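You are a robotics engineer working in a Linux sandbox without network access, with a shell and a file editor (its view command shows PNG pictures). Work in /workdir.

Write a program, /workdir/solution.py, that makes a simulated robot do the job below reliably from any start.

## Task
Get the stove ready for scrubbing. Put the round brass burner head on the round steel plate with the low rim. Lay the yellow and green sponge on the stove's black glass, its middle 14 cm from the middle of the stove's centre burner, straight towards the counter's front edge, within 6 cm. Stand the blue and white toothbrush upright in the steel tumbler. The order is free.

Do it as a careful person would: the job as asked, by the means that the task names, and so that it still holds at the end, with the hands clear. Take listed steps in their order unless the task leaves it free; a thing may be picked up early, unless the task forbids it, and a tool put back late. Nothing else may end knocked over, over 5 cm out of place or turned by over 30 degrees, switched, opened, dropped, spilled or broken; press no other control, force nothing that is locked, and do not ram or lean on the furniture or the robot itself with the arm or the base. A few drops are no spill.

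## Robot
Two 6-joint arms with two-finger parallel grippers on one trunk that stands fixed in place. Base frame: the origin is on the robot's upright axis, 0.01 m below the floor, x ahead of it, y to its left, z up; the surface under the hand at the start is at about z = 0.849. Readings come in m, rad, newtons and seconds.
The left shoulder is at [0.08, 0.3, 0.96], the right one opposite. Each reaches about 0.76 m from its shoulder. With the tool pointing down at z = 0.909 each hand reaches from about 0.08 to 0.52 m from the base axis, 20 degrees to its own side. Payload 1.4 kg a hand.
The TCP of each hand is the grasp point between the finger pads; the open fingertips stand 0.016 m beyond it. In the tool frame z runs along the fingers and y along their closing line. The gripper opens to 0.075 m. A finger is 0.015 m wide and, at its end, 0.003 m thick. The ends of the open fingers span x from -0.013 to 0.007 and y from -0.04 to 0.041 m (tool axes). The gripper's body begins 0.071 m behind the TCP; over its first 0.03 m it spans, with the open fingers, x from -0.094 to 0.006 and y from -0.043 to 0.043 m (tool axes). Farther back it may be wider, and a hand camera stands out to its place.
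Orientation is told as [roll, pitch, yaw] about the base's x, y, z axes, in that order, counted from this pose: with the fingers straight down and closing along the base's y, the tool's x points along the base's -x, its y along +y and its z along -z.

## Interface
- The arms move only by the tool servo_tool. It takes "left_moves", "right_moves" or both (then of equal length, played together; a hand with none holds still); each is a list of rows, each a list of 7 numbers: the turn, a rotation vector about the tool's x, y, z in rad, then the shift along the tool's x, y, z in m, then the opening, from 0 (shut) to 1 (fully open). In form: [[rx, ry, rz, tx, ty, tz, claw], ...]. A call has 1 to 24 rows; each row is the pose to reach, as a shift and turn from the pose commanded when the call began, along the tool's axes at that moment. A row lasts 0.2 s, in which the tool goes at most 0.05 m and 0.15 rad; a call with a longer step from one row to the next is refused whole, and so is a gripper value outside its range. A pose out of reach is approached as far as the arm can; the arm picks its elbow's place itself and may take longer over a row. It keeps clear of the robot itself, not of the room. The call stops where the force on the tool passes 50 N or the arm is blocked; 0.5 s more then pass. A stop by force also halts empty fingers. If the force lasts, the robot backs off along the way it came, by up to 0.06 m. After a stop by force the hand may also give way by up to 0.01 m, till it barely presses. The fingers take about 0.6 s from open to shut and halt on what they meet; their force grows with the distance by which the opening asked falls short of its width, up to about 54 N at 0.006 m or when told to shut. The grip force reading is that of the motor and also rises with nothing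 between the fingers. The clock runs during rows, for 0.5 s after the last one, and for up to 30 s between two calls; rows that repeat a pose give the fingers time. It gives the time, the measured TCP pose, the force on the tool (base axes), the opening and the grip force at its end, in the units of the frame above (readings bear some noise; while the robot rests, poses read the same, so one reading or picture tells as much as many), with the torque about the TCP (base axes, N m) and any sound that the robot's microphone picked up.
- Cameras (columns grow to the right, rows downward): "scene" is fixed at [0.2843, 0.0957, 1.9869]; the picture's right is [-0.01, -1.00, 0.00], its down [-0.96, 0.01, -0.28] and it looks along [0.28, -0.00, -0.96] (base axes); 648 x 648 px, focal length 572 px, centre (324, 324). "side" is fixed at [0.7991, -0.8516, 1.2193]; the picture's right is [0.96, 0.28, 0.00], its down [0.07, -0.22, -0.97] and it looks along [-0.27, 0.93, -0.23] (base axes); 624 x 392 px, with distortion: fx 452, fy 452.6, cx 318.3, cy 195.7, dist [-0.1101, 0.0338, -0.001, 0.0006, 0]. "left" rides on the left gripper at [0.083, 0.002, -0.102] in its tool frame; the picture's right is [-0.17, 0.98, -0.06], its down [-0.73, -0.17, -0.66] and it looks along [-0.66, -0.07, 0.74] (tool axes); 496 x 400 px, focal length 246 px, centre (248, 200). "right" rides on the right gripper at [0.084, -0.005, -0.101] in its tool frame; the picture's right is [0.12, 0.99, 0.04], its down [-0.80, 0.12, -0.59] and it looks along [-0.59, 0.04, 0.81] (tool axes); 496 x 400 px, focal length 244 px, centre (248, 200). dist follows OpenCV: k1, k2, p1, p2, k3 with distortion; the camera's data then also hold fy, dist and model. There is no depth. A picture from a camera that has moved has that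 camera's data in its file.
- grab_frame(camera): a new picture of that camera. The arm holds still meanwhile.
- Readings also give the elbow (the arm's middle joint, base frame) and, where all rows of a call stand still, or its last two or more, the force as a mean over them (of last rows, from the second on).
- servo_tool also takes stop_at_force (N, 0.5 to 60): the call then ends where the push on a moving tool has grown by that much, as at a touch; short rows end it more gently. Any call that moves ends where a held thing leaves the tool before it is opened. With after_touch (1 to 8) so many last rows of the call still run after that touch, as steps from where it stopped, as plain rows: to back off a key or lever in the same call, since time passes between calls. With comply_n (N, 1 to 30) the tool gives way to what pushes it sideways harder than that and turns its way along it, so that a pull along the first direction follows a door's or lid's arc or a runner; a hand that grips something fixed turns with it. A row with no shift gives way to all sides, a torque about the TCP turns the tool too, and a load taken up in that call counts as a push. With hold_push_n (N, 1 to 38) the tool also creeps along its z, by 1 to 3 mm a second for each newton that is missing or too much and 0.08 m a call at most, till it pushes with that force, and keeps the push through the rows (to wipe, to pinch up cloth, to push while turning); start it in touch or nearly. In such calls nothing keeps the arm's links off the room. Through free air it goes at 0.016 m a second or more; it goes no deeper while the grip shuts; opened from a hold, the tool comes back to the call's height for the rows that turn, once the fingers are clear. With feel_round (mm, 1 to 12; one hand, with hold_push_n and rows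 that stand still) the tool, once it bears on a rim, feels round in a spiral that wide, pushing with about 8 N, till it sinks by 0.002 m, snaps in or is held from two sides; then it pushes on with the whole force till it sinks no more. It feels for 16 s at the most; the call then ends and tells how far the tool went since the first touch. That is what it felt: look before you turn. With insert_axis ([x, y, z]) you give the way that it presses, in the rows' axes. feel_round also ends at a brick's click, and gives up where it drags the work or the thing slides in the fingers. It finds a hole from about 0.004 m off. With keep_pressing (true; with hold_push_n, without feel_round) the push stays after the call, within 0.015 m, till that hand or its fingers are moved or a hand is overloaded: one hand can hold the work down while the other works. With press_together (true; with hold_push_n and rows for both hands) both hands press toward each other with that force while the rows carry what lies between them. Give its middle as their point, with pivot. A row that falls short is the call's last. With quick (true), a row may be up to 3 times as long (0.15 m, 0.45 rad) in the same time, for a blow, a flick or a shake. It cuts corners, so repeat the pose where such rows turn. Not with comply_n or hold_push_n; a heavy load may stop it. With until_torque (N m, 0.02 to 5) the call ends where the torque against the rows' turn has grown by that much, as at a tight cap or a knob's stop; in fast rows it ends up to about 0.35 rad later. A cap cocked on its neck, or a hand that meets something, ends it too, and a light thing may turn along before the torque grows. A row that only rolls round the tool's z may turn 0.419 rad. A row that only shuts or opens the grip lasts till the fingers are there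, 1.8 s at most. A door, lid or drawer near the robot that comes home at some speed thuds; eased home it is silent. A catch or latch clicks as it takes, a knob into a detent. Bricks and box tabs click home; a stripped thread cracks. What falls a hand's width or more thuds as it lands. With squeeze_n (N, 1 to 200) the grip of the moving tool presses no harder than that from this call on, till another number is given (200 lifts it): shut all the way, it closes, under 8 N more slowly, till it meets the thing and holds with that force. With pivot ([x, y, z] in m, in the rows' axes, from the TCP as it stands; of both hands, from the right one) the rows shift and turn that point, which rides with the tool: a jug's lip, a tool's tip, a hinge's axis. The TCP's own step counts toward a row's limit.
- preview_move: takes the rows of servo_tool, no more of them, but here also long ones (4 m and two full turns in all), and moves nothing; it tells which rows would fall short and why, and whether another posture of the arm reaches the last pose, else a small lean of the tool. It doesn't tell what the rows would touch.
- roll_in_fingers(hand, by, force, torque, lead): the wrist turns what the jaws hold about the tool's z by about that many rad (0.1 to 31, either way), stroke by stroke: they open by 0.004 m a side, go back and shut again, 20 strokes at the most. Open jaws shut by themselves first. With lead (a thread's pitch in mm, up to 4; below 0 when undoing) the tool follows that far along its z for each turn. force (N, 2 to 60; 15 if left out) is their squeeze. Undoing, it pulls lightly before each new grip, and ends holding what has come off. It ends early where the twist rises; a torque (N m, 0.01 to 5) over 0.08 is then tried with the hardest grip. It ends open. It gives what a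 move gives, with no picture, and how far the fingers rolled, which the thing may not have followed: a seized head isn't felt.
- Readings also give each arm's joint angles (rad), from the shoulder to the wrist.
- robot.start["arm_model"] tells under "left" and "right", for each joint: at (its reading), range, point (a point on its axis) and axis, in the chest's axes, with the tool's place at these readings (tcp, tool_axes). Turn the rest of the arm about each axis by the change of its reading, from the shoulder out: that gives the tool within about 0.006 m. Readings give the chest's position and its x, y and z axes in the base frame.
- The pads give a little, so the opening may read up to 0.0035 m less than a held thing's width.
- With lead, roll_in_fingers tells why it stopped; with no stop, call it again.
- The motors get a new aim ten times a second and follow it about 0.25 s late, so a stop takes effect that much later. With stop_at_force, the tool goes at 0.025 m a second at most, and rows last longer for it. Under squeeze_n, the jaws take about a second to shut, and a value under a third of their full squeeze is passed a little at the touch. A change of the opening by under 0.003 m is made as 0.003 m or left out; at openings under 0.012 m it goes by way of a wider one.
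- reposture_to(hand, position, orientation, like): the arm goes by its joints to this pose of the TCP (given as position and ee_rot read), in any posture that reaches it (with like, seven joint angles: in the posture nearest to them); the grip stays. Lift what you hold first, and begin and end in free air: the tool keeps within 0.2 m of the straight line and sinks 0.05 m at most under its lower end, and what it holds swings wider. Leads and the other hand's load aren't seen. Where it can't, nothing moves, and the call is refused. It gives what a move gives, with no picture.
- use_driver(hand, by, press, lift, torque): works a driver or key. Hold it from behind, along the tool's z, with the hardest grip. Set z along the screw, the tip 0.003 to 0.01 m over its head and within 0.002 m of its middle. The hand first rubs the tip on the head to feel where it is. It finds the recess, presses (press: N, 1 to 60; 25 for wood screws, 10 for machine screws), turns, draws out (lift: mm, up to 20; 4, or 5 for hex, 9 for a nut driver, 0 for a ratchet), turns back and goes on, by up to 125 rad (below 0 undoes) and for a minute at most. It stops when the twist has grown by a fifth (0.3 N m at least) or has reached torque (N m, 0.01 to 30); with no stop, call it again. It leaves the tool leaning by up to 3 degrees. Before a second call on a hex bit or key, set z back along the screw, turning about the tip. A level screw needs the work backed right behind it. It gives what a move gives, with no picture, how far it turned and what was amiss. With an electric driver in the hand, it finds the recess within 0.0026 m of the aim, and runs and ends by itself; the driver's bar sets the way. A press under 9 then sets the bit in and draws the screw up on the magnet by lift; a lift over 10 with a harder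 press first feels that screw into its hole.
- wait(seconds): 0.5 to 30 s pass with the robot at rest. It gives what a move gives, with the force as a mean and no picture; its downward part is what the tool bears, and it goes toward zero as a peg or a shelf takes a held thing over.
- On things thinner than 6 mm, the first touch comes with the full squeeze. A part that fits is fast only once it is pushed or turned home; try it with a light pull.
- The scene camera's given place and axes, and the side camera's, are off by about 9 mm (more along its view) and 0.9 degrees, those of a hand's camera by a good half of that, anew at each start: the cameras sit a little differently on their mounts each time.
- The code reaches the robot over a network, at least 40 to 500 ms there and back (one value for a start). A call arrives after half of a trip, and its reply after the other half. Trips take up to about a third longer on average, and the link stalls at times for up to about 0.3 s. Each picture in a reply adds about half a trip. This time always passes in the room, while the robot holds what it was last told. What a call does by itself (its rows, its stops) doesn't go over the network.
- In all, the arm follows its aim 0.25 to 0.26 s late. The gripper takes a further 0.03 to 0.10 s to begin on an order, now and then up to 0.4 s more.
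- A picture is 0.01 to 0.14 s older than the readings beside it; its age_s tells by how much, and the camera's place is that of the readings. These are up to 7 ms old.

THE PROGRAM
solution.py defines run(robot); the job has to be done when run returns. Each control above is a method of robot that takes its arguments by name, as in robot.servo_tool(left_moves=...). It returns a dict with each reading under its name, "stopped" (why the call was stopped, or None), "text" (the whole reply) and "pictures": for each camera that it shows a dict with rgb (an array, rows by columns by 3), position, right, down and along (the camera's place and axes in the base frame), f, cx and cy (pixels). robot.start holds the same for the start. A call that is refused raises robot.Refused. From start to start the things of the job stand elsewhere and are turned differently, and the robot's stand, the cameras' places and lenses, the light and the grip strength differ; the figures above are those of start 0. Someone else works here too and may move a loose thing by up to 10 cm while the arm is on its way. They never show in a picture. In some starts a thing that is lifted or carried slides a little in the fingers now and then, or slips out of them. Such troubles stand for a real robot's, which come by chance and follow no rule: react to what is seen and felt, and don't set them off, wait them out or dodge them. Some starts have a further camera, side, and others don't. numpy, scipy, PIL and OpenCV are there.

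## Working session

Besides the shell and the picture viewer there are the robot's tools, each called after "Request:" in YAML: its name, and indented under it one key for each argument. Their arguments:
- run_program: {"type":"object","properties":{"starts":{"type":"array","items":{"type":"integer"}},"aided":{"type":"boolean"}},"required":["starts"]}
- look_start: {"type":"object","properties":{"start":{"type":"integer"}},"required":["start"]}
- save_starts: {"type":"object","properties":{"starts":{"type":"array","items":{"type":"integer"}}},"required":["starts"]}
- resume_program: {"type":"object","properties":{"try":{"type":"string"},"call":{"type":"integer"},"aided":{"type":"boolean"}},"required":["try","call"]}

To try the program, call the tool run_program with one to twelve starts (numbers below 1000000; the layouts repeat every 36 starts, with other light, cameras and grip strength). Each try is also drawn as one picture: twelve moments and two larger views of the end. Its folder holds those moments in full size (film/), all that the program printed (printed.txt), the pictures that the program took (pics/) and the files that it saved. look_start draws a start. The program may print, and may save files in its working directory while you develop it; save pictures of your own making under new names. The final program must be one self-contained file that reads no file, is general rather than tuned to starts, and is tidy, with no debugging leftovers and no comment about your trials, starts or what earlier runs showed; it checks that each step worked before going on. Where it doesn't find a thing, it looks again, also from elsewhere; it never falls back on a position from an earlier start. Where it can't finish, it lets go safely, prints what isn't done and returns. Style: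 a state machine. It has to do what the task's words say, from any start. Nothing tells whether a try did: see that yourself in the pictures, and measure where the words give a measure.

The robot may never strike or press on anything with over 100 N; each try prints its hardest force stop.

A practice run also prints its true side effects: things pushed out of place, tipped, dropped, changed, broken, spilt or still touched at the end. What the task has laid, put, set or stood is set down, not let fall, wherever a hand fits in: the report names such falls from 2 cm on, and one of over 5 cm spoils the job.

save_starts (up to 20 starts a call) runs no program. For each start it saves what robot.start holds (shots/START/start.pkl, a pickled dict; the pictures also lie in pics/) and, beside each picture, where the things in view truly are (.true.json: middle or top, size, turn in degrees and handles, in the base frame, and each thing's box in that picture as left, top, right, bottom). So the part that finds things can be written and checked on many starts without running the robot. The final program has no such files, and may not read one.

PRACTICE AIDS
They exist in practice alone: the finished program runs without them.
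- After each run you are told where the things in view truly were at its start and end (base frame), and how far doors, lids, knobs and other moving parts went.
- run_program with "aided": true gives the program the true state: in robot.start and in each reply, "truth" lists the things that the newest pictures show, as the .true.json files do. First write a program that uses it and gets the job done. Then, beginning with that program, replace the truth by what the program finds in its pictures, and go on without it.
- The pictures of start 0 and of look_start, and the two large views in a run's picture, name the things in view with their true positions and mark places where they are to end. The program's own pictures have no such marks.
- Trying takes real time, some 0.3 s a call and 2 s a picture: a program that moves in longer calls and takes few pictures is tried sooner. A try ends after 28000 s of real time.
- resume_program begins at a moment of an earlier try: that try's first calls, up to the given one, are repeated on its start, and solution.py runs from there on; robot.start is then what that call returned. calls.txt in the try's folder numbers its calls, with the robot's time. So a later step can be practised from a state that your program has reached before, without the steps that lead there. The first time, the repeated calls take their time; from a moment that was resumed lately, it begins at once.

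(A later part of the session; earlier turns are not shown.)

```bash
cd /workdir/dev && ls -la . src && wc -l src/*.py && cat src/00_head.py src/10_geometry.py
```

```text
.:
total 2404
drwxr-xr-x 4 agent agent    4096 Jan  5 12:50 .
drwxr-xr-x 8 agent agent    4096 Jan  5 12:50 ..
-rwxr-xr-x 1 agent agent     561 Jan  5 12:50 build.sh
-rw-r--r-- 1 agent agent     295 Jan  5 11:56 common.py
-rw-r--r-- 1 agent agent    6630 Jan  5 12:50 debug.py
-rw-r--r-- 1 agent agent     198 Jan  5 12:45 lib.py
-rw-r--r-- 1 agent agent  694895 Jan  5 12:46 m1.png
-rw-r--r-- 1 agent agent 1703596 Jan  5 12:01 m2.png
-rw-r--r-- 1 agent agent     704 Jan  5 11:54 mont.py
-rw-r--r-- 1 agent agent    1039 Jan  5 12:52 o0.txt
-rw-r--r-- 1 agent agent    1061 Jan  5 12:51 o1.txt
drwxr-xr-x 2 agent agent    4096 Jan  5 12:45 old
drwxr-xr-x 2 agent agent    4096 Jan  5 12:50 src
-rw-r--r-- 1 agent agent    1782 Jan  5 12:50 t.py
-rw-r--r-- 1 agent agent     376 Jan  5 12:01 viewlog.py

src:
total 88
drwxr-xr-x 2 agent agent  4096 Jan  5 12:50 .
drwxr-xr-x 4 agent agent  4096 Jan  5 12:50 ..
-rw-r--r-- 1 agent agent  1688 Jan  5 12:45 00_head.py
-rw-r--r-- 1 agent agent  5815 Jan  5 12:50 10_geometry.py
-rw-r--r-- 1 agent agent 14877 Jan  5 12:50 20_pictures.py
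-rw-r--r-- 1 agent agent  9217 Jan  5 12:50 30_arm.py
-rw-r--r-- 1 agent agent  7822 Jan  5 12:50 40_things.py
-rw-r--r-- 1 agent agent 12554 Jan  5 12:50 50_kitchen.py
-rw-r--r-- 1 agent agent 16186 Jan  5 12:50 60_job.py
   38 src/00_head.py
  161 src/10_geometry.py
  275 src/20_pictures.py
  155 src/30_arm.py
  164 src/40_things.py
  204 src/50_kitchen.py
  337 src/60_job.py
 1334 total
"""Gets the stove ready for scrubbing: burner head onto the plate, sponge onto the glass, toothbrush into the tumbler.

The scene camera gives the rough layout and checks the results. Each arm calibrates itself before its first use, from
its fingertips and the speckle of the counter, and then aims with its hand camera. Grips and paths are chosen with a
model of the arm and the kitchen. The class Job, at the end, is the state machine.
"""

import itertools
from collections import Counter, namedtuple

import cv2
import numpy as np
from scipy.optimize import least_squares
from scipy.sparse.csgraph import dijkstra
from scipy.spatial.transform import Rotation

# Nominal sizes in m. Heights of things count from the surface that they stand on.
COUNTER_HEIGHT = 0.84
GLASS, TRAY_RIM, TRAY_RADIUS = 0.1, 0.103, 0.09
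BURNER_SPAN, BURNER_SETBACK = 0.485, 0.1145
STOVE_FRONT, STOVE_BACK, STOVE_SIDE, KNOB_FRONT = -0.24, 0.17, 0.36, -0.277
PLATE_RADIUS, PLATE_RIM, PLATE_FLOOR = 0.125, 0.026, 0.003
TUMBLER_RADIUS, TUMBLER_RIM, TUMBLER_FLOOR = 0.037, 0.092, 0.004
HEAD_PROFILE = [(0.026, 0.0), (0.0345, 0.008), (0.0345, 0.013), (0.021, 0.024)]
SPONGE_LENGTH, SPONGE_WIDTH, SPONGE_HEIGHT = 0.09, 0.06, 0.032
BRUSH_LENGTH, BRUSH_AXIS, BLUE_MIDDLE = 0.19, 0.005, -0.037
BLUE_PROFILE = [(-0.071, 0.0078), (-0.045, 0.008), (-0.025, 0.0073), (-0.003, 0.0057)]
SPONGE_DISTANCE = 0.14
HUES = {"brass": (22, 66), "green": (95, 165), "yellow": (42, 72), "blue": (200, 255)}

FULL_OPENING = 0.075
FINGERTIPS = np.array([[0.006, -0.039, 0.016], [0.006, 0.039, 0.016]])
UP = np.array([0.0, 0.0, 1.0])
TOOL_DOWN = np.diag([-1.0, 1.0, -1.0, 1.0])


class Setback(Exception):
    """A step did not work."""


# Geometry. A pose is a 4 x 4 matrix; most functions also take arrays of their arguments.

def unit(vector):
    return vector / np.linalg.norm(vector)


def wrap(angle):
    return (angle + np.pi) % (2 * np.pi) - np.pi


def level(heading):
    return np.array([np.cos(heading), np.sin(heading), 0.0])


def heading_of(vector):
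    return np.arctan2(vector[..., 1], vector[..., 0])


def apart(a, b):
    """The distance between two points as seen from above."""
    return np.linalg.norm((a - b)[..., :2], axis=-1)


def turn(axis, angle):
    angle = np.asarray(angle, float)
    pose = np.tile(np.eye(4), angle.shape + (1, 1))
    i, j = (axis + 1) % 3, (axis + 2) % 3
    pose[..., i, i] = pose[..., j, j] = np.cos(angle)
    pose[..., j, i], pose[..., i, j] = np.sin(angle), -np.sin(angle)
    return pose


def shift(vector):
    vector = np.asarray(vector, float)
    pose = np.tile(np.eye(4), vector.shape[:-1] + (1, 1))
    pose[..., :3, 3] = vector
    return pose


def motion(rotation_vector, vector):
    pose = shift(vector)
    pose[:3, :3] = cv2.Rodrigues(np.array(rotation_vector, float))[0]
    return pose


def origin(pose):
    return pose[..., :3, 3]


def rotation_of(pose):
    return Rotation.from_matrix(pose[..., :3, :3]).as_rotvec()


def inverse(pose):
    return np.linalg.inv(pose)


def carry(pose, points):
    return points @ np.swapaxes(pose[..., :3, :3], -1, -2) + origin(pose)[..., None, :]


def local(pose, points):
    """Points in the axes of one pose."""
    return (points - origin(pose)) @ pose[:3, :3]


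def standing(position, heading=0.0):
    return shift(position) @ turn(2, heading)


def pointing(heading, tilt):
    """The tool with its fingers tilted from straight down towards the heading, closing level."""
    return turn(2, heading) @ turn(1, -np.asarray(tilt)) @ TOOL_DOWN


def grid(*values):
    """All combinations of the values, as one flat array for each argument."""
    return [axis.ravel() for axis in np.meshgrid(*values, indexing="ij")]


def circle(radius, height=0.0, count=48):
    return np.array([level(angle) * radius + UP * height for angle in np.arange(count) * 2 * np.pi / count])


def box_distance(points, low, high):
    outside = np.maximum(np.subtract(low, points), points - high)
    return np.linalg.norm(np.maximum(outside, 0), axis=-1) + np.minimum(outside.max(-1), 0)


def post_distance(points, foot, radius, height):
    side, top = apart(points, foot) - radius, points[..., 2] - foot[2] - height
    return np.hypot(np.maximum(side, 0), np.maximum(top, 0)) + np.minimum(np.maximum(side, top), 0)


def rod_distance(points, a, b):
    a, along = a[..., None, :], (b - a)[..., None, :]
    share = np.clip(((points - a) * along).sum(-1) / (along * along).sum(-1), 0, 1)
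    return np.linalg.norm(points - a - along * share[..., None], axis=-1)


def robust_fit(misfits, spreads):
    """The parameters, expected within their spreads of zero, that make the misfits (in standard errors) small."""
    spreads = np.asarray(spreads, float)

    def residuals(scaled, knee):
        raw = misfits(scaled * spreads)
        return np.concatenate([raw / (1 + (raw / knee) ** 2) ** 0.35, scaled])

    scaled = np.zeros(len(spreads))
    for knee in (30.0, 1.5):
        scaled = least_squares(residuals, scaled, args=(knee,), max_nfev=40).x
    return scaled * spreads


class Kinematics:
    """One arm. A posture holds heading, shoulder, elbow, wrist pitch, wrist yaw and roll."""

    SHOULDER, UPPER, FORE, CRANK, WRIST = 0.02, 0.264, 0.2522, 0.2402, 0.074
    TCP = np.array([0.044, 0.0, 0.1663])
    LOW = np.array([-2.58, -1.53, 0.24, -1.535, -1.535, -2.059])
    HIGH = np.array([2.58, 2.05, 3.05, 1.535, 1.535, 2.059])

    def __init__(self, start, hand):
        points = start["arm_model"][hand]["point"]
        self.base = np.array([*points[0][:2], points[1][2]]) + start["chest position"]

    def chain(self, posture):
        """The places of shoulder, elbow and wrist, and the poses of the wrist's hub and of the tool."""
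        heading, shoulder_angle, elbow_angle, wrist_angle, yaw, roll = np.moveaxis(posture, -1, 0)
        plane = turn(2, heading)

        def link(length, angle):
            return length * (plane[..., :3, 0] * np.sin(angle)[..., None] + UP * np.cos(angle)[..., None])

        pitch = shoulder_angle + elbow_angle + wrist_angle
        shoulder = self.base + self.SHOULDER * plane[..., :3, 0]
        elbow = shoulder + link(self.UPPER, shoulder_angle)
        wrist = elbow + link(self.FORE, shoulder_angle + elbow_angle - self.CRANK)
        hub = shift(wrist + link(self.WRIST, pitch)) @ plane @ turn(1, pitch)
        return shoulder, elbow, wrist, hub, hub @ turn(0, yaw) @ turn(2, roll) @ shift(self.TCP)

    def pose(self, posture):
        return self.chain(posture)[-1]

    def posture(self, pose):
        """The posture for a pose of the tool. Out of reach, its elbow is at the lower limit."""
        hub = origin(pose @ shift(-self.TCP)) - self.base
        heading = heading_of(hub)
        axes = turn(2, -heading) @ pose
        pitch = wrap(np.arctan2(axes[..., 0, 2], axes[..., 2, 2]) - 2.2) + 2.2
        yaw = -np.arcsin(np.clip(axes[..., 1, 2], -1, 1))
        roll = np.arctan2(axes[..., 1, 0], axes[..., 1, 1])
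        out = np.hypot(hub[..., 0], hub[..., 1]) - self.SHOULDER - self.WRIST * np.sin(pitch)
        high = hub[..., 2] - self.WRIST * np.cos(pitch)
        cosine = (out ** 2 + high ** 2 - self.UPPER ** 2 - self.FORE ** 2) / (2 * self.UPPER * self.FORE)
        bend = np.arccos(np.clip(cosine, -1, 1))
        shoulder = np.arctan2(out, high) - np.arctan2(self.FORE * np.sin(bend), self.UPPER + self.FORE * np.cos(bend))
        elbow = bend + self.CRANK
        return np.stack([heading, shoulder, elbow, pitch - shoulder - elbow, yaw, roll], -1)
```

```bash
cd /workdir/dev && cat src/20_pictures.py
```

```text
# Pictures

def camera_pose(shot):
    axes = np.array([shot["right"], shot["down"], shot["along"]]).T
    return motion(Rotation.from_matrix(axes).as_rotvec(), shot["position"])


class Picture:
    """A colour-balanced picture, the pose of its camera, and which of its pixels the robot's hand hides."""

    def __init__(self, shot, pose):
        rgb = np.asarray(shot["rgb"], np.float32)
        usable = rgb[(rgb.max(2) < 245) & (rgb.min(2) > 35) & (rgb.min(2) > 0.62 * rgb.max(2))]
        cast = np.median(usable / usable.mean(1, keepdims=True), 0) if len(usable) else np.ones(3)
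        white = np.clip((rgb.min(2, keepdims=True) - 200) / 40, 0, 1)
        self.rgb = np.minimum(rgb / cast * (1 - white) + rgb.mean(2, keepdims=True) * white, 255).astype(np.float32)
        self.grey = self.rgb.mean(2)
        self.hidden = np.zeros(self.grey.shape, np.uint8)
        self.pose, self.focal = pose, shot["f"]
        self.centre = np.array([shot["cx"], shot["cy"]]) - 0.5

    def project(self, points, pose=None):
        seen = local(self.pose if pose is None else pose, np.asarray(points))
        return np.clip(seen[..., :2] / np.maximum(seen[..., 2:], 1e-3) * self.focal + self.centre, -1e4, 1e4)

    def rays(self, pixels):
        """The directions of pixels in the camera's axes."""
        flat = (np.asarray(pixels, float) - self.centre) / self.focal
        return np.concatenate([flat, np.ones(flat.shape[:-1] + (1,))], -1)

    def on_plane(self, pixels, height, pose=None):
        pose = self.pose if pose is None else pose
        rays = self.rays(pixels) @ pose[:3, :3].T
        return origin(pose) + rays * (height - pose[2, 3]) / np.minimum(rays[..., 2:], -1e-3)

    def shows(self, pixels, border=0):
        """Whether these pixels lie in the picture and are not hidden."""
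        last = np.array(self.grey.shape[::-1]) - 1
        hidden = cv2.dilate(self.hidden, np.ones((2 * border + 1, 2 * border + 1)))
        column, row = np.moveaxis(np.clip(np.round(pixels), 0, last).astype(int), -1, 0)
        return ((pixels >= border) & (pixels <= last - border)).all(-1) & (hidden[row, column] == 0)

    def sample(self, points):
        """The colours at a two-dimensional array of points, and where they are in view."""
        pixels = self.project(points).astype(np.float32)
        return cv2.remap(self.rgb, pixels, None, cv2.INTER_LINEAR, borderMode=cv2.BORDER_REPLICATE), self.shows(pixels)


class TopView:
    """A picture redrawn on a level plane; columns run along the base's x, rows along its y."""

    def __init__(self, picture, height, middle=None, reach=0.85, cell=0.002):
        middle = picture.on_plane(picture.centre, height) if middle is None else middle
        steps = np.arange(-round(reach / cell), round(reach / cell) + 1) * cell
        x, y = np.meshgrid(middle[0] + steps, middle[1] + steps)
        self.cell, self.points = cell, np.stack([x, y, np.full_like(x, height)], -1)
        self.rgb, self.valid = picture.sample(self.points)
        self.grey = self.rgb.mean(2)

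    def place(self, column, row):
        return self.points[0, 0] + np.array([column, row, 0.0]) * self.cell


def colour_mask(rgb, colour, saturation=0.22, brightness=45):
    hsv = cv2.cvtColor(cv2.GaussianBlur(rgb, (0, 0), 0.8), cv2.COLOR_RGB2HSV)
    low, high = HUES[colour]
    return (hsv[..., 0] > low) & (hsv[..., 0] < high) & (hsv[..., 1] > saturation) & (hsv[..., 2] > brightness)


def patches(mask, least):
    """The connected parts of a mask that hold at least so many pixels, largest first."""
    mask = cv2.morphologyEx(mask.astype(np.uint8), cv2.MORPH_OPEN, np.ones((3, 3)))
    mask = cv2.morphologyEx(mask, cv2.MORPH_CLOSE, np.ones((3, 3)))
    count, labels, stats, _ = cv2.connectedComponentsWithStats(mask)
    return [labels == k for k in sorted(range(1, count), key=lambda k: -stats[k, 4]) if stats[k, 4] >= least]


def outline(patch):
    return max(cv2.findContours(patch.astype(np.uint8), cv2.RETR_EXTERNAL, cv2.CHAIN_APPROX_NONE)[0], key=len)[:, 0]


def slopes(grey, blur=1.0):
    """The direction in which the picture brightens, of a length near 1 on every clear edge."""
    dy, dx = np.gradient(np.log(cv2.GaussianBlur(grey, (0, 0), blur) + 15))
    size = np.hypot(dx, dy) + 0.03 / blur
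    return dx / size, dy / size


def bright_discs(view, radius, allowed=True):
    """(score, middle) of bright discs of about this radius, best first; a whole, sharp outline scores near 1."""
    dx, dy = (slope * view.valid for slope in slopes(view.grey))
    radii = radius / view.cell * np.linspace(0.93, 1.07, 9)
    responses = []
    for size in radii:
        y, x = np.mgrid[-int(size) - 3:int(size) + 4, -int(size) - 3:int(size) + 4]
        distance = np.hypot(x, y) + 1e-9
        ring = np.exp(-0.5 * ((distance - size) / 0.6) ** 2)
        ring /= ring.sum() * distance
        responses.append(-cv2.filter2D(dx, -1, ring * x) - cv2.filter2D(dy, -1, ring * y))
    response = np.max(responses, 0) * allowed
    spokes = circle(1.0, count=90)[:, :2]
    found = []
    for row, column in zip(*np.nonzero((response >= cv2.dilate(response, np.ones((15, 15)))) & (response > 0.15))):
        size = radii[np.argmax([each[row, column] for each in responses])]
        ring = ([column, row] + spokes * (size + np.array([-0.7, 0.0, 0.7]))[:, None, None]).astype(np.float32)
        slope = np.stack([cv2.remap(each, ring, None, cv2.INTER_LINEAR) for each in (dx, dy)], -1)
        strength = np.linalg.norm(slope, axis=-1) + 1e-6
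        inward = np.clip(-(slope * spokes).sum(-1) / strength, 0, 1)
        found.append(((strength * inward ** 12).max(0).mean(), view.place(column, row)))
    return sorted(found, key=lambda disc: -disc[0])


def find_stove(picture, counter):
    """The pose of the centre burner's foot, its x towards the stove's back, from the three drip trays."""
    trays = bright_discs(TopView(picture, counter + TRAY_RIM), TRAY_RADIUS)[:15]
    best, found = 0.6, None
    for (score_a, a), (score_b, b) in itertools.combinations(trays, 2):
        misfit = abs(apart(a, b) / BURNER_SPAN - 1)
        if misfit < 0.07:
            back = unit(np.cross(a - b, UP))
            back *= np.sign(back @ (a + b))
            centre = (a + b) / 2 + back * BURNER_SETBACK
            score_c, seen = next((tray for tray in trays if apart(tray[1], centre) < 0.02), (0.0, centre))
            score = score_a + score_b + score_c - 2 * misfit
            if score > best:
                best, found = score, standing((seen if score_c > 0.5 else centre) - UP * TRAY_RIM, heading_of(back))
    return found


def find_counter_edge(picture, stove):
    """A pose on the counter's front edge, its x inward: the first long line before the stove with light beyond it."""
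    view = TopView(picture, stove[2, 3])
    dx, dy = slopes(view.grey, 1.5)
    strong = view.valid & (np.hypot(dx, dy) > 0.6)
    offsets, dx, dy = (view.points - origin(stove))[strong], dx[strong], dy[strong]
    headings = heading_of(stove[:3, 0]) + np.radians(np.arange(-25, 25, 0.5))
    distances = np.arange(0.4, 0.8, view.cell)
    votes = []
    for inward in map(level, headings):
        square = -(dx * inward[0] + dy * inward[1]) > 0.97 * np.hypot(dx, dy)
        votes.append(np.convolve(np.histogram(-offsets[square] @ inward, distances)[0], np.ones(3), "same"))
    votes = np.array(votes)
    if votes.max() < 100:
        return None
    lines = np.argwhere((votes >= cv2.dilate(votes, np.ones((17, 17)))) & (votes > 0.45 * votes.max()))
    row, column = min(lines, key=lambda line: line[1])
    return standing(origin(stove) - level(headings[row]) * distances[column], headings[row])


def find_patch(view, colour, size, allowed):
    """(misfit, pose along its length) of the patch of this colour that comes nearest to this length and width."""
    found = [(np.inf, None)]
    for patch in patches(colour_mask(view.rgb, colour) & view.valid, 0.3 * np.prod(size) / view.cell ** 2):
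        middle, sides, angle = cv2.minAreaRect(outline(patch))
        if not allowed(view.place(*middle)):
            continue
        misfit = np.abs(np.log((np.sort(sides)[::-1] * view.cell + 0.01) / (np.array(size) + 0.013))).sum()
        around = cv2.dilate(patch.astype(np.uint8), np.ones((15, 15))) > patch
        if colour == "brass":
            shine = np.percentile(view.rgb[patch].max(1), 90)
            misfit += max(0.0, min(2.0 * np.median(view.grey[around]), 160) / shine - 1) * 2
            misfit += max(0.0, patch.sum() / np.prod(np.add(sides, 1)) - 0.86) * 4
        found.append((misfit, standing(view.place(*middle), np.radians(angle + 90 * (sides[1] > sides[0])))))
    return min(found, key=lambda each: each[0])


def bristle_evidence(picture, brush):
    """Above 0 if the brush's white neck goes on along the pose's x, below 0 if it goes on at the other end."""
    scores = []
    for sense in (1, -1):
        x, y = np.meshgrid(BLUE_MIDDLE + sense * np.linspace(0.068, 0.115, 16), np.linspace(-0.018, 0.018, 13))
        rgb, valid = picture.sample(carry(brush, np.stack([x, y, np.full_like(x, BRUSH_AXIS)], -1)))
        whiteness = np.log(cv2.blur(rgb.min(2), (3, 1)) + 15)
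        middle, sides = whiteness[4:9].max(0), np.maximum(whiteness[:2].mean(0), whiteness[-2:].mean(0))
        seen = valid[4:9].all(0)
        score = np.clip(middle - sides - 0.3, -0.3, 0.4) + np.clip(middle - np.log(150), -0.6, 0.3)
        scores.append(np.median(score[seen]) if seen.sum() > 3 else 0.0)
    return scores[0] - scores[1]


def fit_outline(picture, mask, model, placed, spreads, upper_only=False):
    """Fits a convex model, put in place by placed(parameters), to the patch of the mask that suits it best.

    Returns its pose and the misfit in pixels, or None and infinity.
    """
    spokes = circle(1.0, count=32)[:, :2]
    guess = carry(placed(np.zeros(len(spreads))), model)
    expected = cv2.contourArea(cv2.convexHull(picture.project(guess).astype(np.float32)))
    if upper_only:
        spokes = spokes[spokes @ unit(np.diff(picture.project([guess.mean(0), guess.mean(0) + UP * 0.01]), axis=0)[0]) > -0.2]
    found = [(np.inf, None, np.inf)]
    for patch in patches(mask & (picture.hidden == 0), 0.15 * expected)[:3]:
        edge = outline(patch).astype(float)
        extents = edge @ spokes.T
        usable = ~((extents > extents.max(0) - 1.0) & ~picture.shows(edge, 3)[:, None]).any(0)
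        if usable.sum() < 0.35 * len(spokes):
            continue

        def misfits(parameters):
            drawn = picture.project(carry(placed(parameters), model)) @ spokes[usable].T
            return drawn.max(0) - extents.max(0)[usable]

        parameters = robust_fit(misfits, spreads)
        misfit = np.abs(misfits(parameters)).mean()
        found.append((misfit + 0.5 * np.linalg.norm(parameters / spreads), placed(parameters), misfit))
    return min(found, key=lambda each: each[0])[1:]


def find_fingertips(picture, expected):
    """The pixels of both dark fingertips before a light background, or None."""
    tips = []
    along = unit(np.array([[0, 1], [-1, 0]]) @ (expected[1] - expected[0]))
    for left, top in np.round(expected).astype(int) - 32:
        window = cv2.GaussianBlur(picture.grey, (0, 0), 0.7)[max(top, 0):top + 72, max(left, 0):left + 64]
        light, dark = np.median(window[:12]), np.percentile(window, 3)
        fingers = [patch for patch in patches(window < (light + dark) / 2, 60) if patch[-1].any()]
        if light < 1.6 * dark + 10 or not fingers or fingers[0][0].any():
            return None
        pixels = np.argwhere(fingers[0])[:, ::-1] + [max(left, 0), max(top, 0)]
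        tips.append(pixels[pixels @ along > (pixels @ along).max() - 2.0].mean(0) + along * 1.5)
    return np.array(tips)


def speckle_matches(pictures, height, bare):
    """(i, j, pixels in i, pixels in j) of the same specks of the counter in pairs of pictures."""
    sift, features, matches = cv2.SIFT_create(contrastThreshold=0.012), [], []
    for picture in pictures:
        pixels = np.stack(np.meshgrid(*map(np.arange, picture.grey.shape[::-1])), -1)
        points = picture.on_plane(pixels, height)
        mask = bare(points) & (apart(points, origin(picture.pose)) < 0.4) & picture.shows(pixels, 5)
        spots, descriptors = sift.detectAndCompute(picture.grey.astype(np.uint8), mask.astype(np.uint8))
        features.append((np.array([spot.pt for spot in spots]) - 0.25, descriptors))
    for i, j in itertools.combinations(range(len(pictures)), 2):
        if min(len(features[i][0]), len(features[j][0])) < 15:
            continue
        pairs = cv2.BFMatcher().knnMatch(features[i][1], features[j][1], k=2)
        pairs = [first for first, second in pairs if first.distance < 0.78 * second.distance]
        if len(pairs) < 15:
            continue
        a, b = features[i][0][[pair.queryIdx for pair in pairs]], features[j][0][[pair.trainIdx for pair in pairs]]
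        good = np.flatnonzero(cv2.findHomography(a, b, cv2.RANSAC, 1.2)[1])
        if len(good) >= 12:
            good = good[np.linspace(0, len(good) - 1, min(len(good), 30)).astype(int)]
            matches.append((i, j, a[good], b[good]))
    return matches


def speckle_ties(scene, pictures, height, bare):
    """(point of the counter, its pixel in the scene picture) for spots that the hand's pictures show too."""
    def texture(view):
        grey = np.log(view.grey + 15)
        return np.clip(cv2.GaussianBlur(grey, (0, 0), 0.9) - cv2.GaussianBlur(grey, (0, 0), 4), -0.15, 0.15)

    ties, half, search = [], 20, 38
    for picture in pictures:
        middle = picture.on_plane(picture.centre * [1, 0.6], height)
        near, far = (TopView(each, height, middle, 0.3) for each in (picture, scene))
        usable, near_texture, far_texture = near.valid & bare(near.points), texture(near), texture(far)
        reach = half + search
        for row, column in itertools.product(range(reach, len(usable) - reach, half), repeat=2):
            if usable[row - half:row + half + 1, column - half:column + half + 1].mean() > 0.97:
                scores = cv2.matchTemplate(far_texture[row - reach:row + reach + 1, column - reach:column + reach + 1],
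                                           near_texture[row - half:row + half + 1, column - half:column + half + 1],
                                           cv2.TM_CCOEFF_NORMED)
                _, score, _, (x, y) = cv2.minMaxLoc(scores)
                if score > 0.35:
                    ties.append((near.place(column, row), far.place(column + x - search, row + y - search)))
    if not ties:
        return []
    offsets = np.array([seen - point for point, seen in ties])
    agree = apart(offsets[:, None], offsets[None]) < 0.01
    chosen = np.flatnonzero(agree[agree.sum(1).argmax()])
    return [(ties[k][0], scene.project(ties[k][1])) for k in chosen] if len(chosen) >= 4 else []
```

```bash
cd /workdir/dev && cat src/30_arm.py src/40_things.py
```

```text
# The arms

class Arm:
    """Moves one arm and keeps its readings. Postures and poses are true ones: readings plus calibrated offsets."""

    # Balls (x, y, z, radius) in the tool's axes; a finger's y counts outward from its pad.
    FINGER = np.array([[0.002, 0.001, 0.011, 0.005], [-0.005, 0.001, 0.011, 0.005], [-0.003, 0.002, -0.008, 0.009],
                       [-0.005, 0.007, -0.03, 0.011], [-0.025, 0.007, -0.028, 0.011], [-0.008, 0.013, -0.055, 0.014],
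                       [-0.035, 0.013, -0.055, 0.014], [-0.06, 0.012, -0.057, 0.014], [-0.082, 0.01, -0.068, 0.013]])
    BODY = np.array([[x, y, -0.087, 0.018] for x in (-0.011, -0.044, -0.077) for y in (-0.03, 0.0, 0.03)]
                    + [[-0.044, 0.0, z, 0.033] for z in (-0.125, -0.165)]
                    + [[x, 0.0, -0.109, 0.008] for x in (0.0, 0.016, 0.032, 0.048, 0.064)])
    FINGER_HULL = np.array([[x, y, 0.016] for x in (0.007, -0.01) for y in (0.0, 0.003)]
                           + [[x, y, z] for x, z in ((0.007, -0.06), (0.007, -0.08), (-0.094, -0.07)) for y in (0.0, 0.028)])
    BODY_HULL = np.array(list(itertools.product((0.0, -0.094), (-0.07, 0.07), (-0.069, -0.14))))

    def __init__(self, robot, hand):
        self.robot, self.hand = robot, hand
        self.kinematics = Kinematics(robot.start, hand)
        self.offsets = np.zeros(6)
        self.calibrated = False
        self.take(robot.start)
        self.command, self.command_known = self.reading, True
        self.claw = self.opening
        self.told_mount = self.mount = inverse(self.pose) @ camera_pose(robot.start["pictures"][hand])

    def take(self, reply):
        rotation = Rotation.from_euler("xyz", reply[self.hand + "_ee_rot"]).as_rotvec()
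        self.reading = self.kinematics.posture(motion(rotation, reply[self.hand + "_position"]) @ TOOL_DOWN)
        self.opening = reply[self.hand + "_opening"]
        self.reply = reply

    @property
    def posture(self):
        return self.reading + self.offsets

    @property
    def pose(self):
        return self.kinematics.pose(self.posture)

    def heading_to(self, point):
        return heading_of(point - self.kinematics.base)

    def balls(self, postures, opening):
        """The middles and radii of balls round the hand (fingers first), the wrist and the forearm."""
        _, elbow, wrist, hub, tool = self.kinematics.chain(postures)
        finger = self.FINGER + [0, opening / 2, 0, 0]
        camera = [*origin(self.mount @ shift([0, 0, -0.012])), 0.018]
        hand = np.vstack([finger, finger * [1, -1, 1, 1], self.BODY, camera])
        links = [origin(hub @ shift([-0.06, 0, 0]))] + [wrist + (elbow - wrist) * share for share in (0, 0.25, 0.5, 1)]
        middles = np.concatenate([carry(tool, hand[:, :3]), np.stack(links, -2)], -2)
        return middles, np.concatenate([hand[:, 3], [0.042] * len(links)])

    def look(self):
        shot = self.robot.grab_frame(camera=self.hand)["pictures"][self.hand]
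        self.reading = self.kinematics.posture(camera_pose(shot) @ inverse(self.told_mount))
        picture = Picture(shot, self.pose @ self.mount)
        finger = self.FINGER_HULL + [0, self.opening / 2, 0]
        for part in (finger, finger * [1, -1, 1], self.BODY_HULL):
            cv2.fillConvexPoly(picture.hidden, cv2.convexHull(picture.project(part, self.mount).astype(np.int32)), 1)
        return picture

    def play(self, commands, **options):
        for first in range(0, len(commands), 24):
            part = np.array(commands[first:first + 24])
            steps = inverse(self.kinematics.pose(self.command)) @ self.kinematics.pose(part)
            rows = np.c_[rotation_of(steps), origin(steps), np.full(len(part), np.clip(self.claw / FULL_OPENING, 0, 1))]
            self.take(self.robot.servo_tool(**{self.hand + "_moves": rows.tolist()}, **options))
            self.command = part[-1]
            if self.reply["stopped"] or "out of reach" in self.reply["text"]:
                self.command, self.command_known = self.reading, False
                raise Setback(f"the {self.hand} arm stopped short ({self.reply['stopped'] or 'out of reach'})")

    def restate_command(self):
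        """After a stop the commanded pose is unknown; this commands the present one outright."""
        if not self.command_known:
            command = self.reading
            self.take(self.robot.reposture_to(
                hand=self.hand, position=origin(self.kinematics.pose(command)).tolist(),
                orientation=Rotation.from_matrix((self.kinematics.pose(command) @ TOOL_DOWN)[:3, :3]).as_euler("xyz").tolist(),
                like=self.reply[self.hand + "_joint angles"]))
            self.command, self.command_known = command, True

    def lag(self, posture):
        """By how much friction keeps each joint behind its command."""
        reach = apart(origin(self.kinematics.pose(posture)), self.kinematics.base)
        return np.array([0.004, 0.002 + 0.025 * reach ** 2, 0.007, 0.007, 0.005, 0.005])

    def follow(self, waypoints, pace=1.0):
        """Goes through the postures, easing in and out, with the command ahead of each joint by its lag."""
        waypoints = [self.posture, *waypoints]
        fine = np.concatenate([np.linspace(a, b, 40) for a, b in zip(waypoints, waypoints[1:])])
        poses = self.kinematics.pose(fine)
        steps = inverse(poses[:-1]) @ poses[1:]
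        rows = np.maximum(np.linalg.norm(origin(steps), axis=1) / 0.034, np.linalg.norm(rotation_of(steps), axis=1) / 0.115)
        rows = np.concatenate([[0], np.cumsum(np.maximum(rows, np.abs(np.diff(fine, axis=0)).max(1) / 0.2))]) / pace
        count = int(np.ceil(rows[-1])) + 2
        speeds = np.minimum(np.minimum(np.arange(count), np.arange(count)[::-1]) + 1, 3)
        marks = np.cumsum(speeds) / speeds.sum() * rows[-1]
        commands, previous, lead = [], self.posture, self.command - self.reading
        for posture in np.array([np.interp(marks, rows, joint) for joint in fine.T]).T:
            change = posture - previous
            wanted = self.lag(posture) * np.sign(change) - lead
            lead = lead + np.clip(wanted * np.minimum(np.abs(change) / 0.008, 1), -0.008, 0.008)
            commands.append(posture - self.offsets + lead)
            previous = posture
        self.play(commands)

    def jacobian(self):
        """For each joint, the TCP's shift and the tool's turn (as a shift at 0.12 m) per radian, in the tool's axes."""
        steps = inverse(self.pose) @ self.kinematics.pose(self.posture + 1e-4 * np.eye(6))
        return np.c_[origin(steps), 0.12 * rotation_of(steps)].T / 1e-4

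    def settle(self, pose, across=0.002):
        """Nudges the joints through their friction until the tool is at the pose, most exactly across the fingers."""
        for _ in range(10):
            step = inverse(self.pose) @ pose
            miss = np.concatenate([origin(step), 0.12 * rotation_of(step)])
            if abs(miss[1]) < across and np.linalg.norm(miss) < 0.005:
                return
            jacobian = self.jacobian()
            change = np.linalg.solve(jacobian.T @ jacobian + 0.025 ** 2 * np.eye(6), jacobian.T @ miss)
            if np.linalg.norm(miss) < 0.005:
                joint = np.argmax(jacobian[1] ** 2 / (jacobian ** 2).sum(0))
                change = np.eye(6)[joint] * miss[1] / jacobian[1, joint]
            change *= np.abs(change) * np.linalg.norm(jacobian, axis=0) > min(across, 0.0012)
            slack = np.maximum(0.6 * self.lag(self.posture) - (self.command - self.reading) * np.sign(change), 0)
            command = self.command + np.clip(0.8 * change + np.sign(change) * slack, -0.025, 0.025)
            self.play([np.clip(command, self.reading - 0.07, self.reading + 0.07)])

    def touch_down(self, pose, beyond=0.008):
        """Sinks straight down on the pose until something bears the tool; returns how far above the pose that was."""
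        if self.pose[2, 3] > pose[2, 3] + 0.016:
            self.follow(self.kinematics.posture(shift(np.outer(np.linspace(self.pose[2, 3] - pose[2, 3], 0.012, 5)[1:], UP)) @ pose), 0.3)
        posture = self.kinematics.posture(pose)
        friction = 0.006 + 0.05 * apart(origin(pose), self.kinematics.base) ** 2
        heights = [np.inf, np.inf]
        for _ in range(24):
            height = self.pose[2, 3] - pose[2, 3]
            push = self.kinematics.pose(self.reading)[2, 3] - self.kinematics.pose(self.command)[2, 3]
            if height < -beyond or (heights[-2] - height < 0.0012 and push > friction * (1.0 if height < 0.006 else 1.5)):
                break
            heights.append(height)
            drift = (origin(pose) - origin(self.pose)) * [1, 1, 0]
            step = np.clip(0.5 * drift, -0.002, 0.002) * (height > 0.003) - UP * 0.004
            self.play([self.command + self.kinematics.posture(shift(step) @ pose) - posture])
        lag = self.lag(self.posture)
        self.play(np.linspace(self.command, self.reading + np.clip(self.command - self.reading, -lag, lag), 3)[1:])
        return self.pose[2, 3] - pose[2, 3]

    def set_claw(self, opening, squeeze=200, rows=1):
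        self.claw = opening
        self.play([self.command] * rows, squeeze_n=squeeze)


# The things to move. A thing's pose is that of the middle of its underside; a grip is a pose of the tool in its axes.

def grip_at(x, heading, tilt, tips_above):
    """The tool over the point x of a thing's long axis, its fingertips so far above the thing's underside."""
    height = tips_above + 0.016 * np.cos(tilt) + np.maximum(0.006 * np.sin(tilt), -0.009 * np.sin(tilt))
    return shift(np.stack(np.broadcast_arrays(x, 0.0, height), -1)) @ pointing(heading, tilt)


def tilt_of(tool):
    return np.arctan2(-tool[..., 2, 0], -tool[..., 2, 2])


class Thing:
    relayable = True
    upper_only = False
    across = 0.002
    rise = lift = 0.04

    def __init__(self, kitchen):
        self.kitchen, self.pose = kitchen, None

    def mask(self, picture):
        return colour_mask(picture.rgb, self.colour)

    def spot(self, picture):
        """Seeks the thing in the whole picture, on the counter and on the stove; returns (misfit, pose)."""
        kitchen, found = self.kitchen, []
        for floor, allowed in ((0.0, kitchen.beside_stove), (GLASS, kitchen.on_stove)):
            view = TopView(picture, kitchen.counter + floor + self.patch_height)
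            found.append(find_patch(view, self.colour, self.patch_size, allowed))
        misfit, pose = min(found, key=lambda each: each[0])
        return (misfit, kitchen.resting(pose)) if misfit < 0.5 else (np.inf, None)

    def find(self, picture):
        self.pose = self.spot(picture)[1]

    def aim(self, picture):
        """Refines the pose from a picture taken close by; tells whether the thing is in it."""
        for swing in self.swings:
            def placed(p):
                return shift(p[:3]) @ self.pose @ turn(2, swing + p[3]) @ np.diag([1 + p[4]] * 3 + [1])

            pose, misfit = fit_outline(picture, self.mask(picture), self.model, placed, [0.06, 0.06, 0.004, 0.6, 0.02], self.upper_only)
            if misfit < 2.5:
                self.pose = standing(origin(pose), heading_of(pose[:3, 0]))
                return True
        return False

    def held_grip(self, picture, tool, grip):
        """The grip as the picture shows it: the thing may have slid or swung between the pads."""
        def placed(p):
            return tool @ shift(p[:3]) @ turn(1, p[3]) @ inverse(grip) @ np.diag([1 + p[4]] * 3 + [1])

        pose, misfit = fit_outline(picture, self.mask(picture), self.model, placed, [0.006, 0.002, 0.004, 0.15, 0.02], self.upper_only)
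        return inverse(motion(rotation_of(pose), origin(pose))) @ tool if misfit < 3.5 else grip

    def facing(self, arm):
        return self.pose

    def laid(self, grip, spots, headings, pitches):
        """Poses of the tool that bring the thing down on the spots, with the tool turned to the headings and pitched."""
        turned = turn(2, headings) @ turn(1, -pitches) @ turn(2, np.pi / 2 - heading_of(grip[:3, 1]))
        corners = carry(turned, self.hull)
        offset = corners.mean(-2) * [1, 1, 0] + UP * corners[..., 2].min(-1)[:, None]
        return shift(spots - offset) @ turned @ grip


class BurnerHead(Thing):
    name, place = "burner head", "on the plate"
    colour, patch_size, patch_height = "brass", (0.069, 0.069), 0.012
    model = hull = np.vstack([circle(*ring) for ring in HEAD_PROFILE])
    balls = np.c_[circle(0.023, 0.012, 8), np.full(8, 0.012)]
    claw, squeeze, widths = FULL_OPENING, 45, (0.058, 0.073)
    relayable, upper_only, swings, across = False, True, [0.0], 0.0008
    rise = 0.03

    def facing(self, arm):
        return standing(origin(self.pose), arm.heading_to(origin(self.pose)))

    def grips(self):
        heading, tilt = grid([0.0, -0.3, 0.3, -0.7, 0.7, -1.4, 1.4], np.radians(np.arange(0, 84, 3)))
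        return turn(2, heading) @ grip_at(-0.005, 0.0, tilt, 0.0), 2 * np.abs(heading) + (tilt - 0.35) ** 2

    def targets(self, arm, grip):
        plate = self.kitchen.plate
        offsets = np.vstack([np.zeros(3), circle(0.02, count=8), circle(0.04, count=8)])
        index, heading, pitch = grid(np.arange(len(offsets)), np.arange(-1.2, 1.3, 0.3), np.radians(np.arange(-32, 25, 4)))
        poses = self.laid(grip, plate + offsets[index] + UP * PLATE_FLOOR, arm.heading_to(plate) + heading, pitch)
        return poses, (pitch / 0.4) ** 2 + 0.5 * heading ** 2 + (np.linalg.norm(offsets[index], axis=1) / 0.04) ** 2

    def done(self):
        plate = self.kitchen.plate
        return plate is not None and apart(origin(self.pose), plate) < PLATE_RADIUS - 0.05


class Sponge(Thing):
    name, place = "sponge", "on the glass before the centre burner"
    colour, patch_size, patch_height = "green", (SPONGE_LENGTH, SPONGE_WIDTH), SPONGE_HEIGHT
    model = np.vstack([circle(0.005, z, 12) + [x, y, 0] for x in (-0.04, 0.04) for y in (-0.025, 0.025) for z in (0.025, 0.032)])
    hull = np.array(list(itertools.product((-0.045, 0.045), (-0.03, 0.03), (0.0, SPONGE_HEIGHT))))
    balls = np.array([[x, y, 0.016, 0.017] for x in (-0.03, 0.0, 0.03) for y in (-0.015, 0.015)])
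    claw, squeeze, widths = FULL_OPENING, 10, (0.02, 0.068)
    swings = [0.0, 1.0, -1.0]

    def grips(self):
        flip, skew, tilt, back = grid([0.0, np.pi], [0.0, -0.22, 0.22], np.radians([0, 12, 22, 30, 36, 41, 45, 48]), [0.004, 0.014, 0.024])
        return grip_at(-back * np.cos(flip), flip + skew, tilt, 0.007), 8 * np.abs(skew) + 0.6 * (back / 0.024) ** 2

    def targets(self, arm, grip):
        goal = self.kitchen.sponge_goal()
        short, heading, pitch = grid([0.01, 0.018, 0.026, 0.034, 0.042], np.arange(-0.6, 0.7, 0.2), np.radians(np.arange(0, 29, 2)))
        poses = self.laid(grip, goal - np.outer(short, level(arm.heading_to(goal))), arm.heading_to(goal) + heading, pitch)
        return poses, 2 * (pitch / 0.4) ** 2 + heading ** 2 + 2 * (short / 0.03) ** 2

    def done(self):
        return apart(origin(self.pose), self.kitchen.sponge_goal()) < 0.052


class Toothbrush(Thing):
    name, place = "toothbrush", "upright in the tumbler"
    colour, patch_size, patch_height = "blue", (0.068, 0.015), BRUSH_AXIS
    model = np.vstack([circle(radius, x, 16)[:, ::-1] * [1, 1, 0.7] + UP * BRUSH_AXIS for x, radius in BLUE_PROFILE])
    balls = np.array([[x, 0.0, 0.008, 0.008] for x in np.linspace(-0.088, 0.088, 11)])
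    claw, squeeze, widths = 0.036, 50, (0.003, 0.02)
    swings = [0.0, 1.0, -1.0]
    rise, lift = 0.03, TUMBLER_RIM + 0.03

    def __init__(self, kitchen):
        super().__init__(kitchen)
        self.evidence, self.upright = 0.0, False

    def find(self, picture):
        pose = self.spot(picture)[1]
        self.pose, self.evidence = pose, 0.0
        if pose is not None:
            self.pose = pose @ shift([-BLUE_MIDDLE, 0, 0])
            self.orient(picture, 0.5)

    def orient(self, picture, weight):
        self.evidence += weight * bristle_evidence(picture, self.pose)
        if self.evidence >= 0:
            return False
        self.evidence *= -1
        self.pose = self.pose @ standing([2 * BLUE_MIDDLE, 0, 0], np.pi)
        return True

    def aim(self, picture):
        return super().aim(picture) and (not self.orient(picture, 1.0) or super().aim(picture))

    def grips(self):
        x, tilt = grid([0.009, -0.02], np.radians([-16, -8, 0, 10, 20, 30, 40]))
        return grip_at(x - 0.011 * np.sin(tilt), 0.0, tilt, 0.0), 2 * (tilt + 0.1) ** 2 + 0.3 * (x > 0)

    def targets(self, arm, grip):
        tumbler = self.kitchen.tumbler
        heading, lean = grid(np.arange(-1.5, 1.6, 0.25), np.radians([6, 12]))
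        foot = standing(tumbler + UP * TUMBLER_FLOOR, arm.heading_to(tumbler) + heading) @ shift([-0.003, 0, 0])
        poses = foot @ turn(1, lean - np.pi / 2) @ shift([BRUSH_LENGTH / 2, 0, -BRUSH_AXIS]) @ grip
        return poses, heading ** 2 + (lean / 0.2) ** 2

    def done(self):
        return self.upright
```

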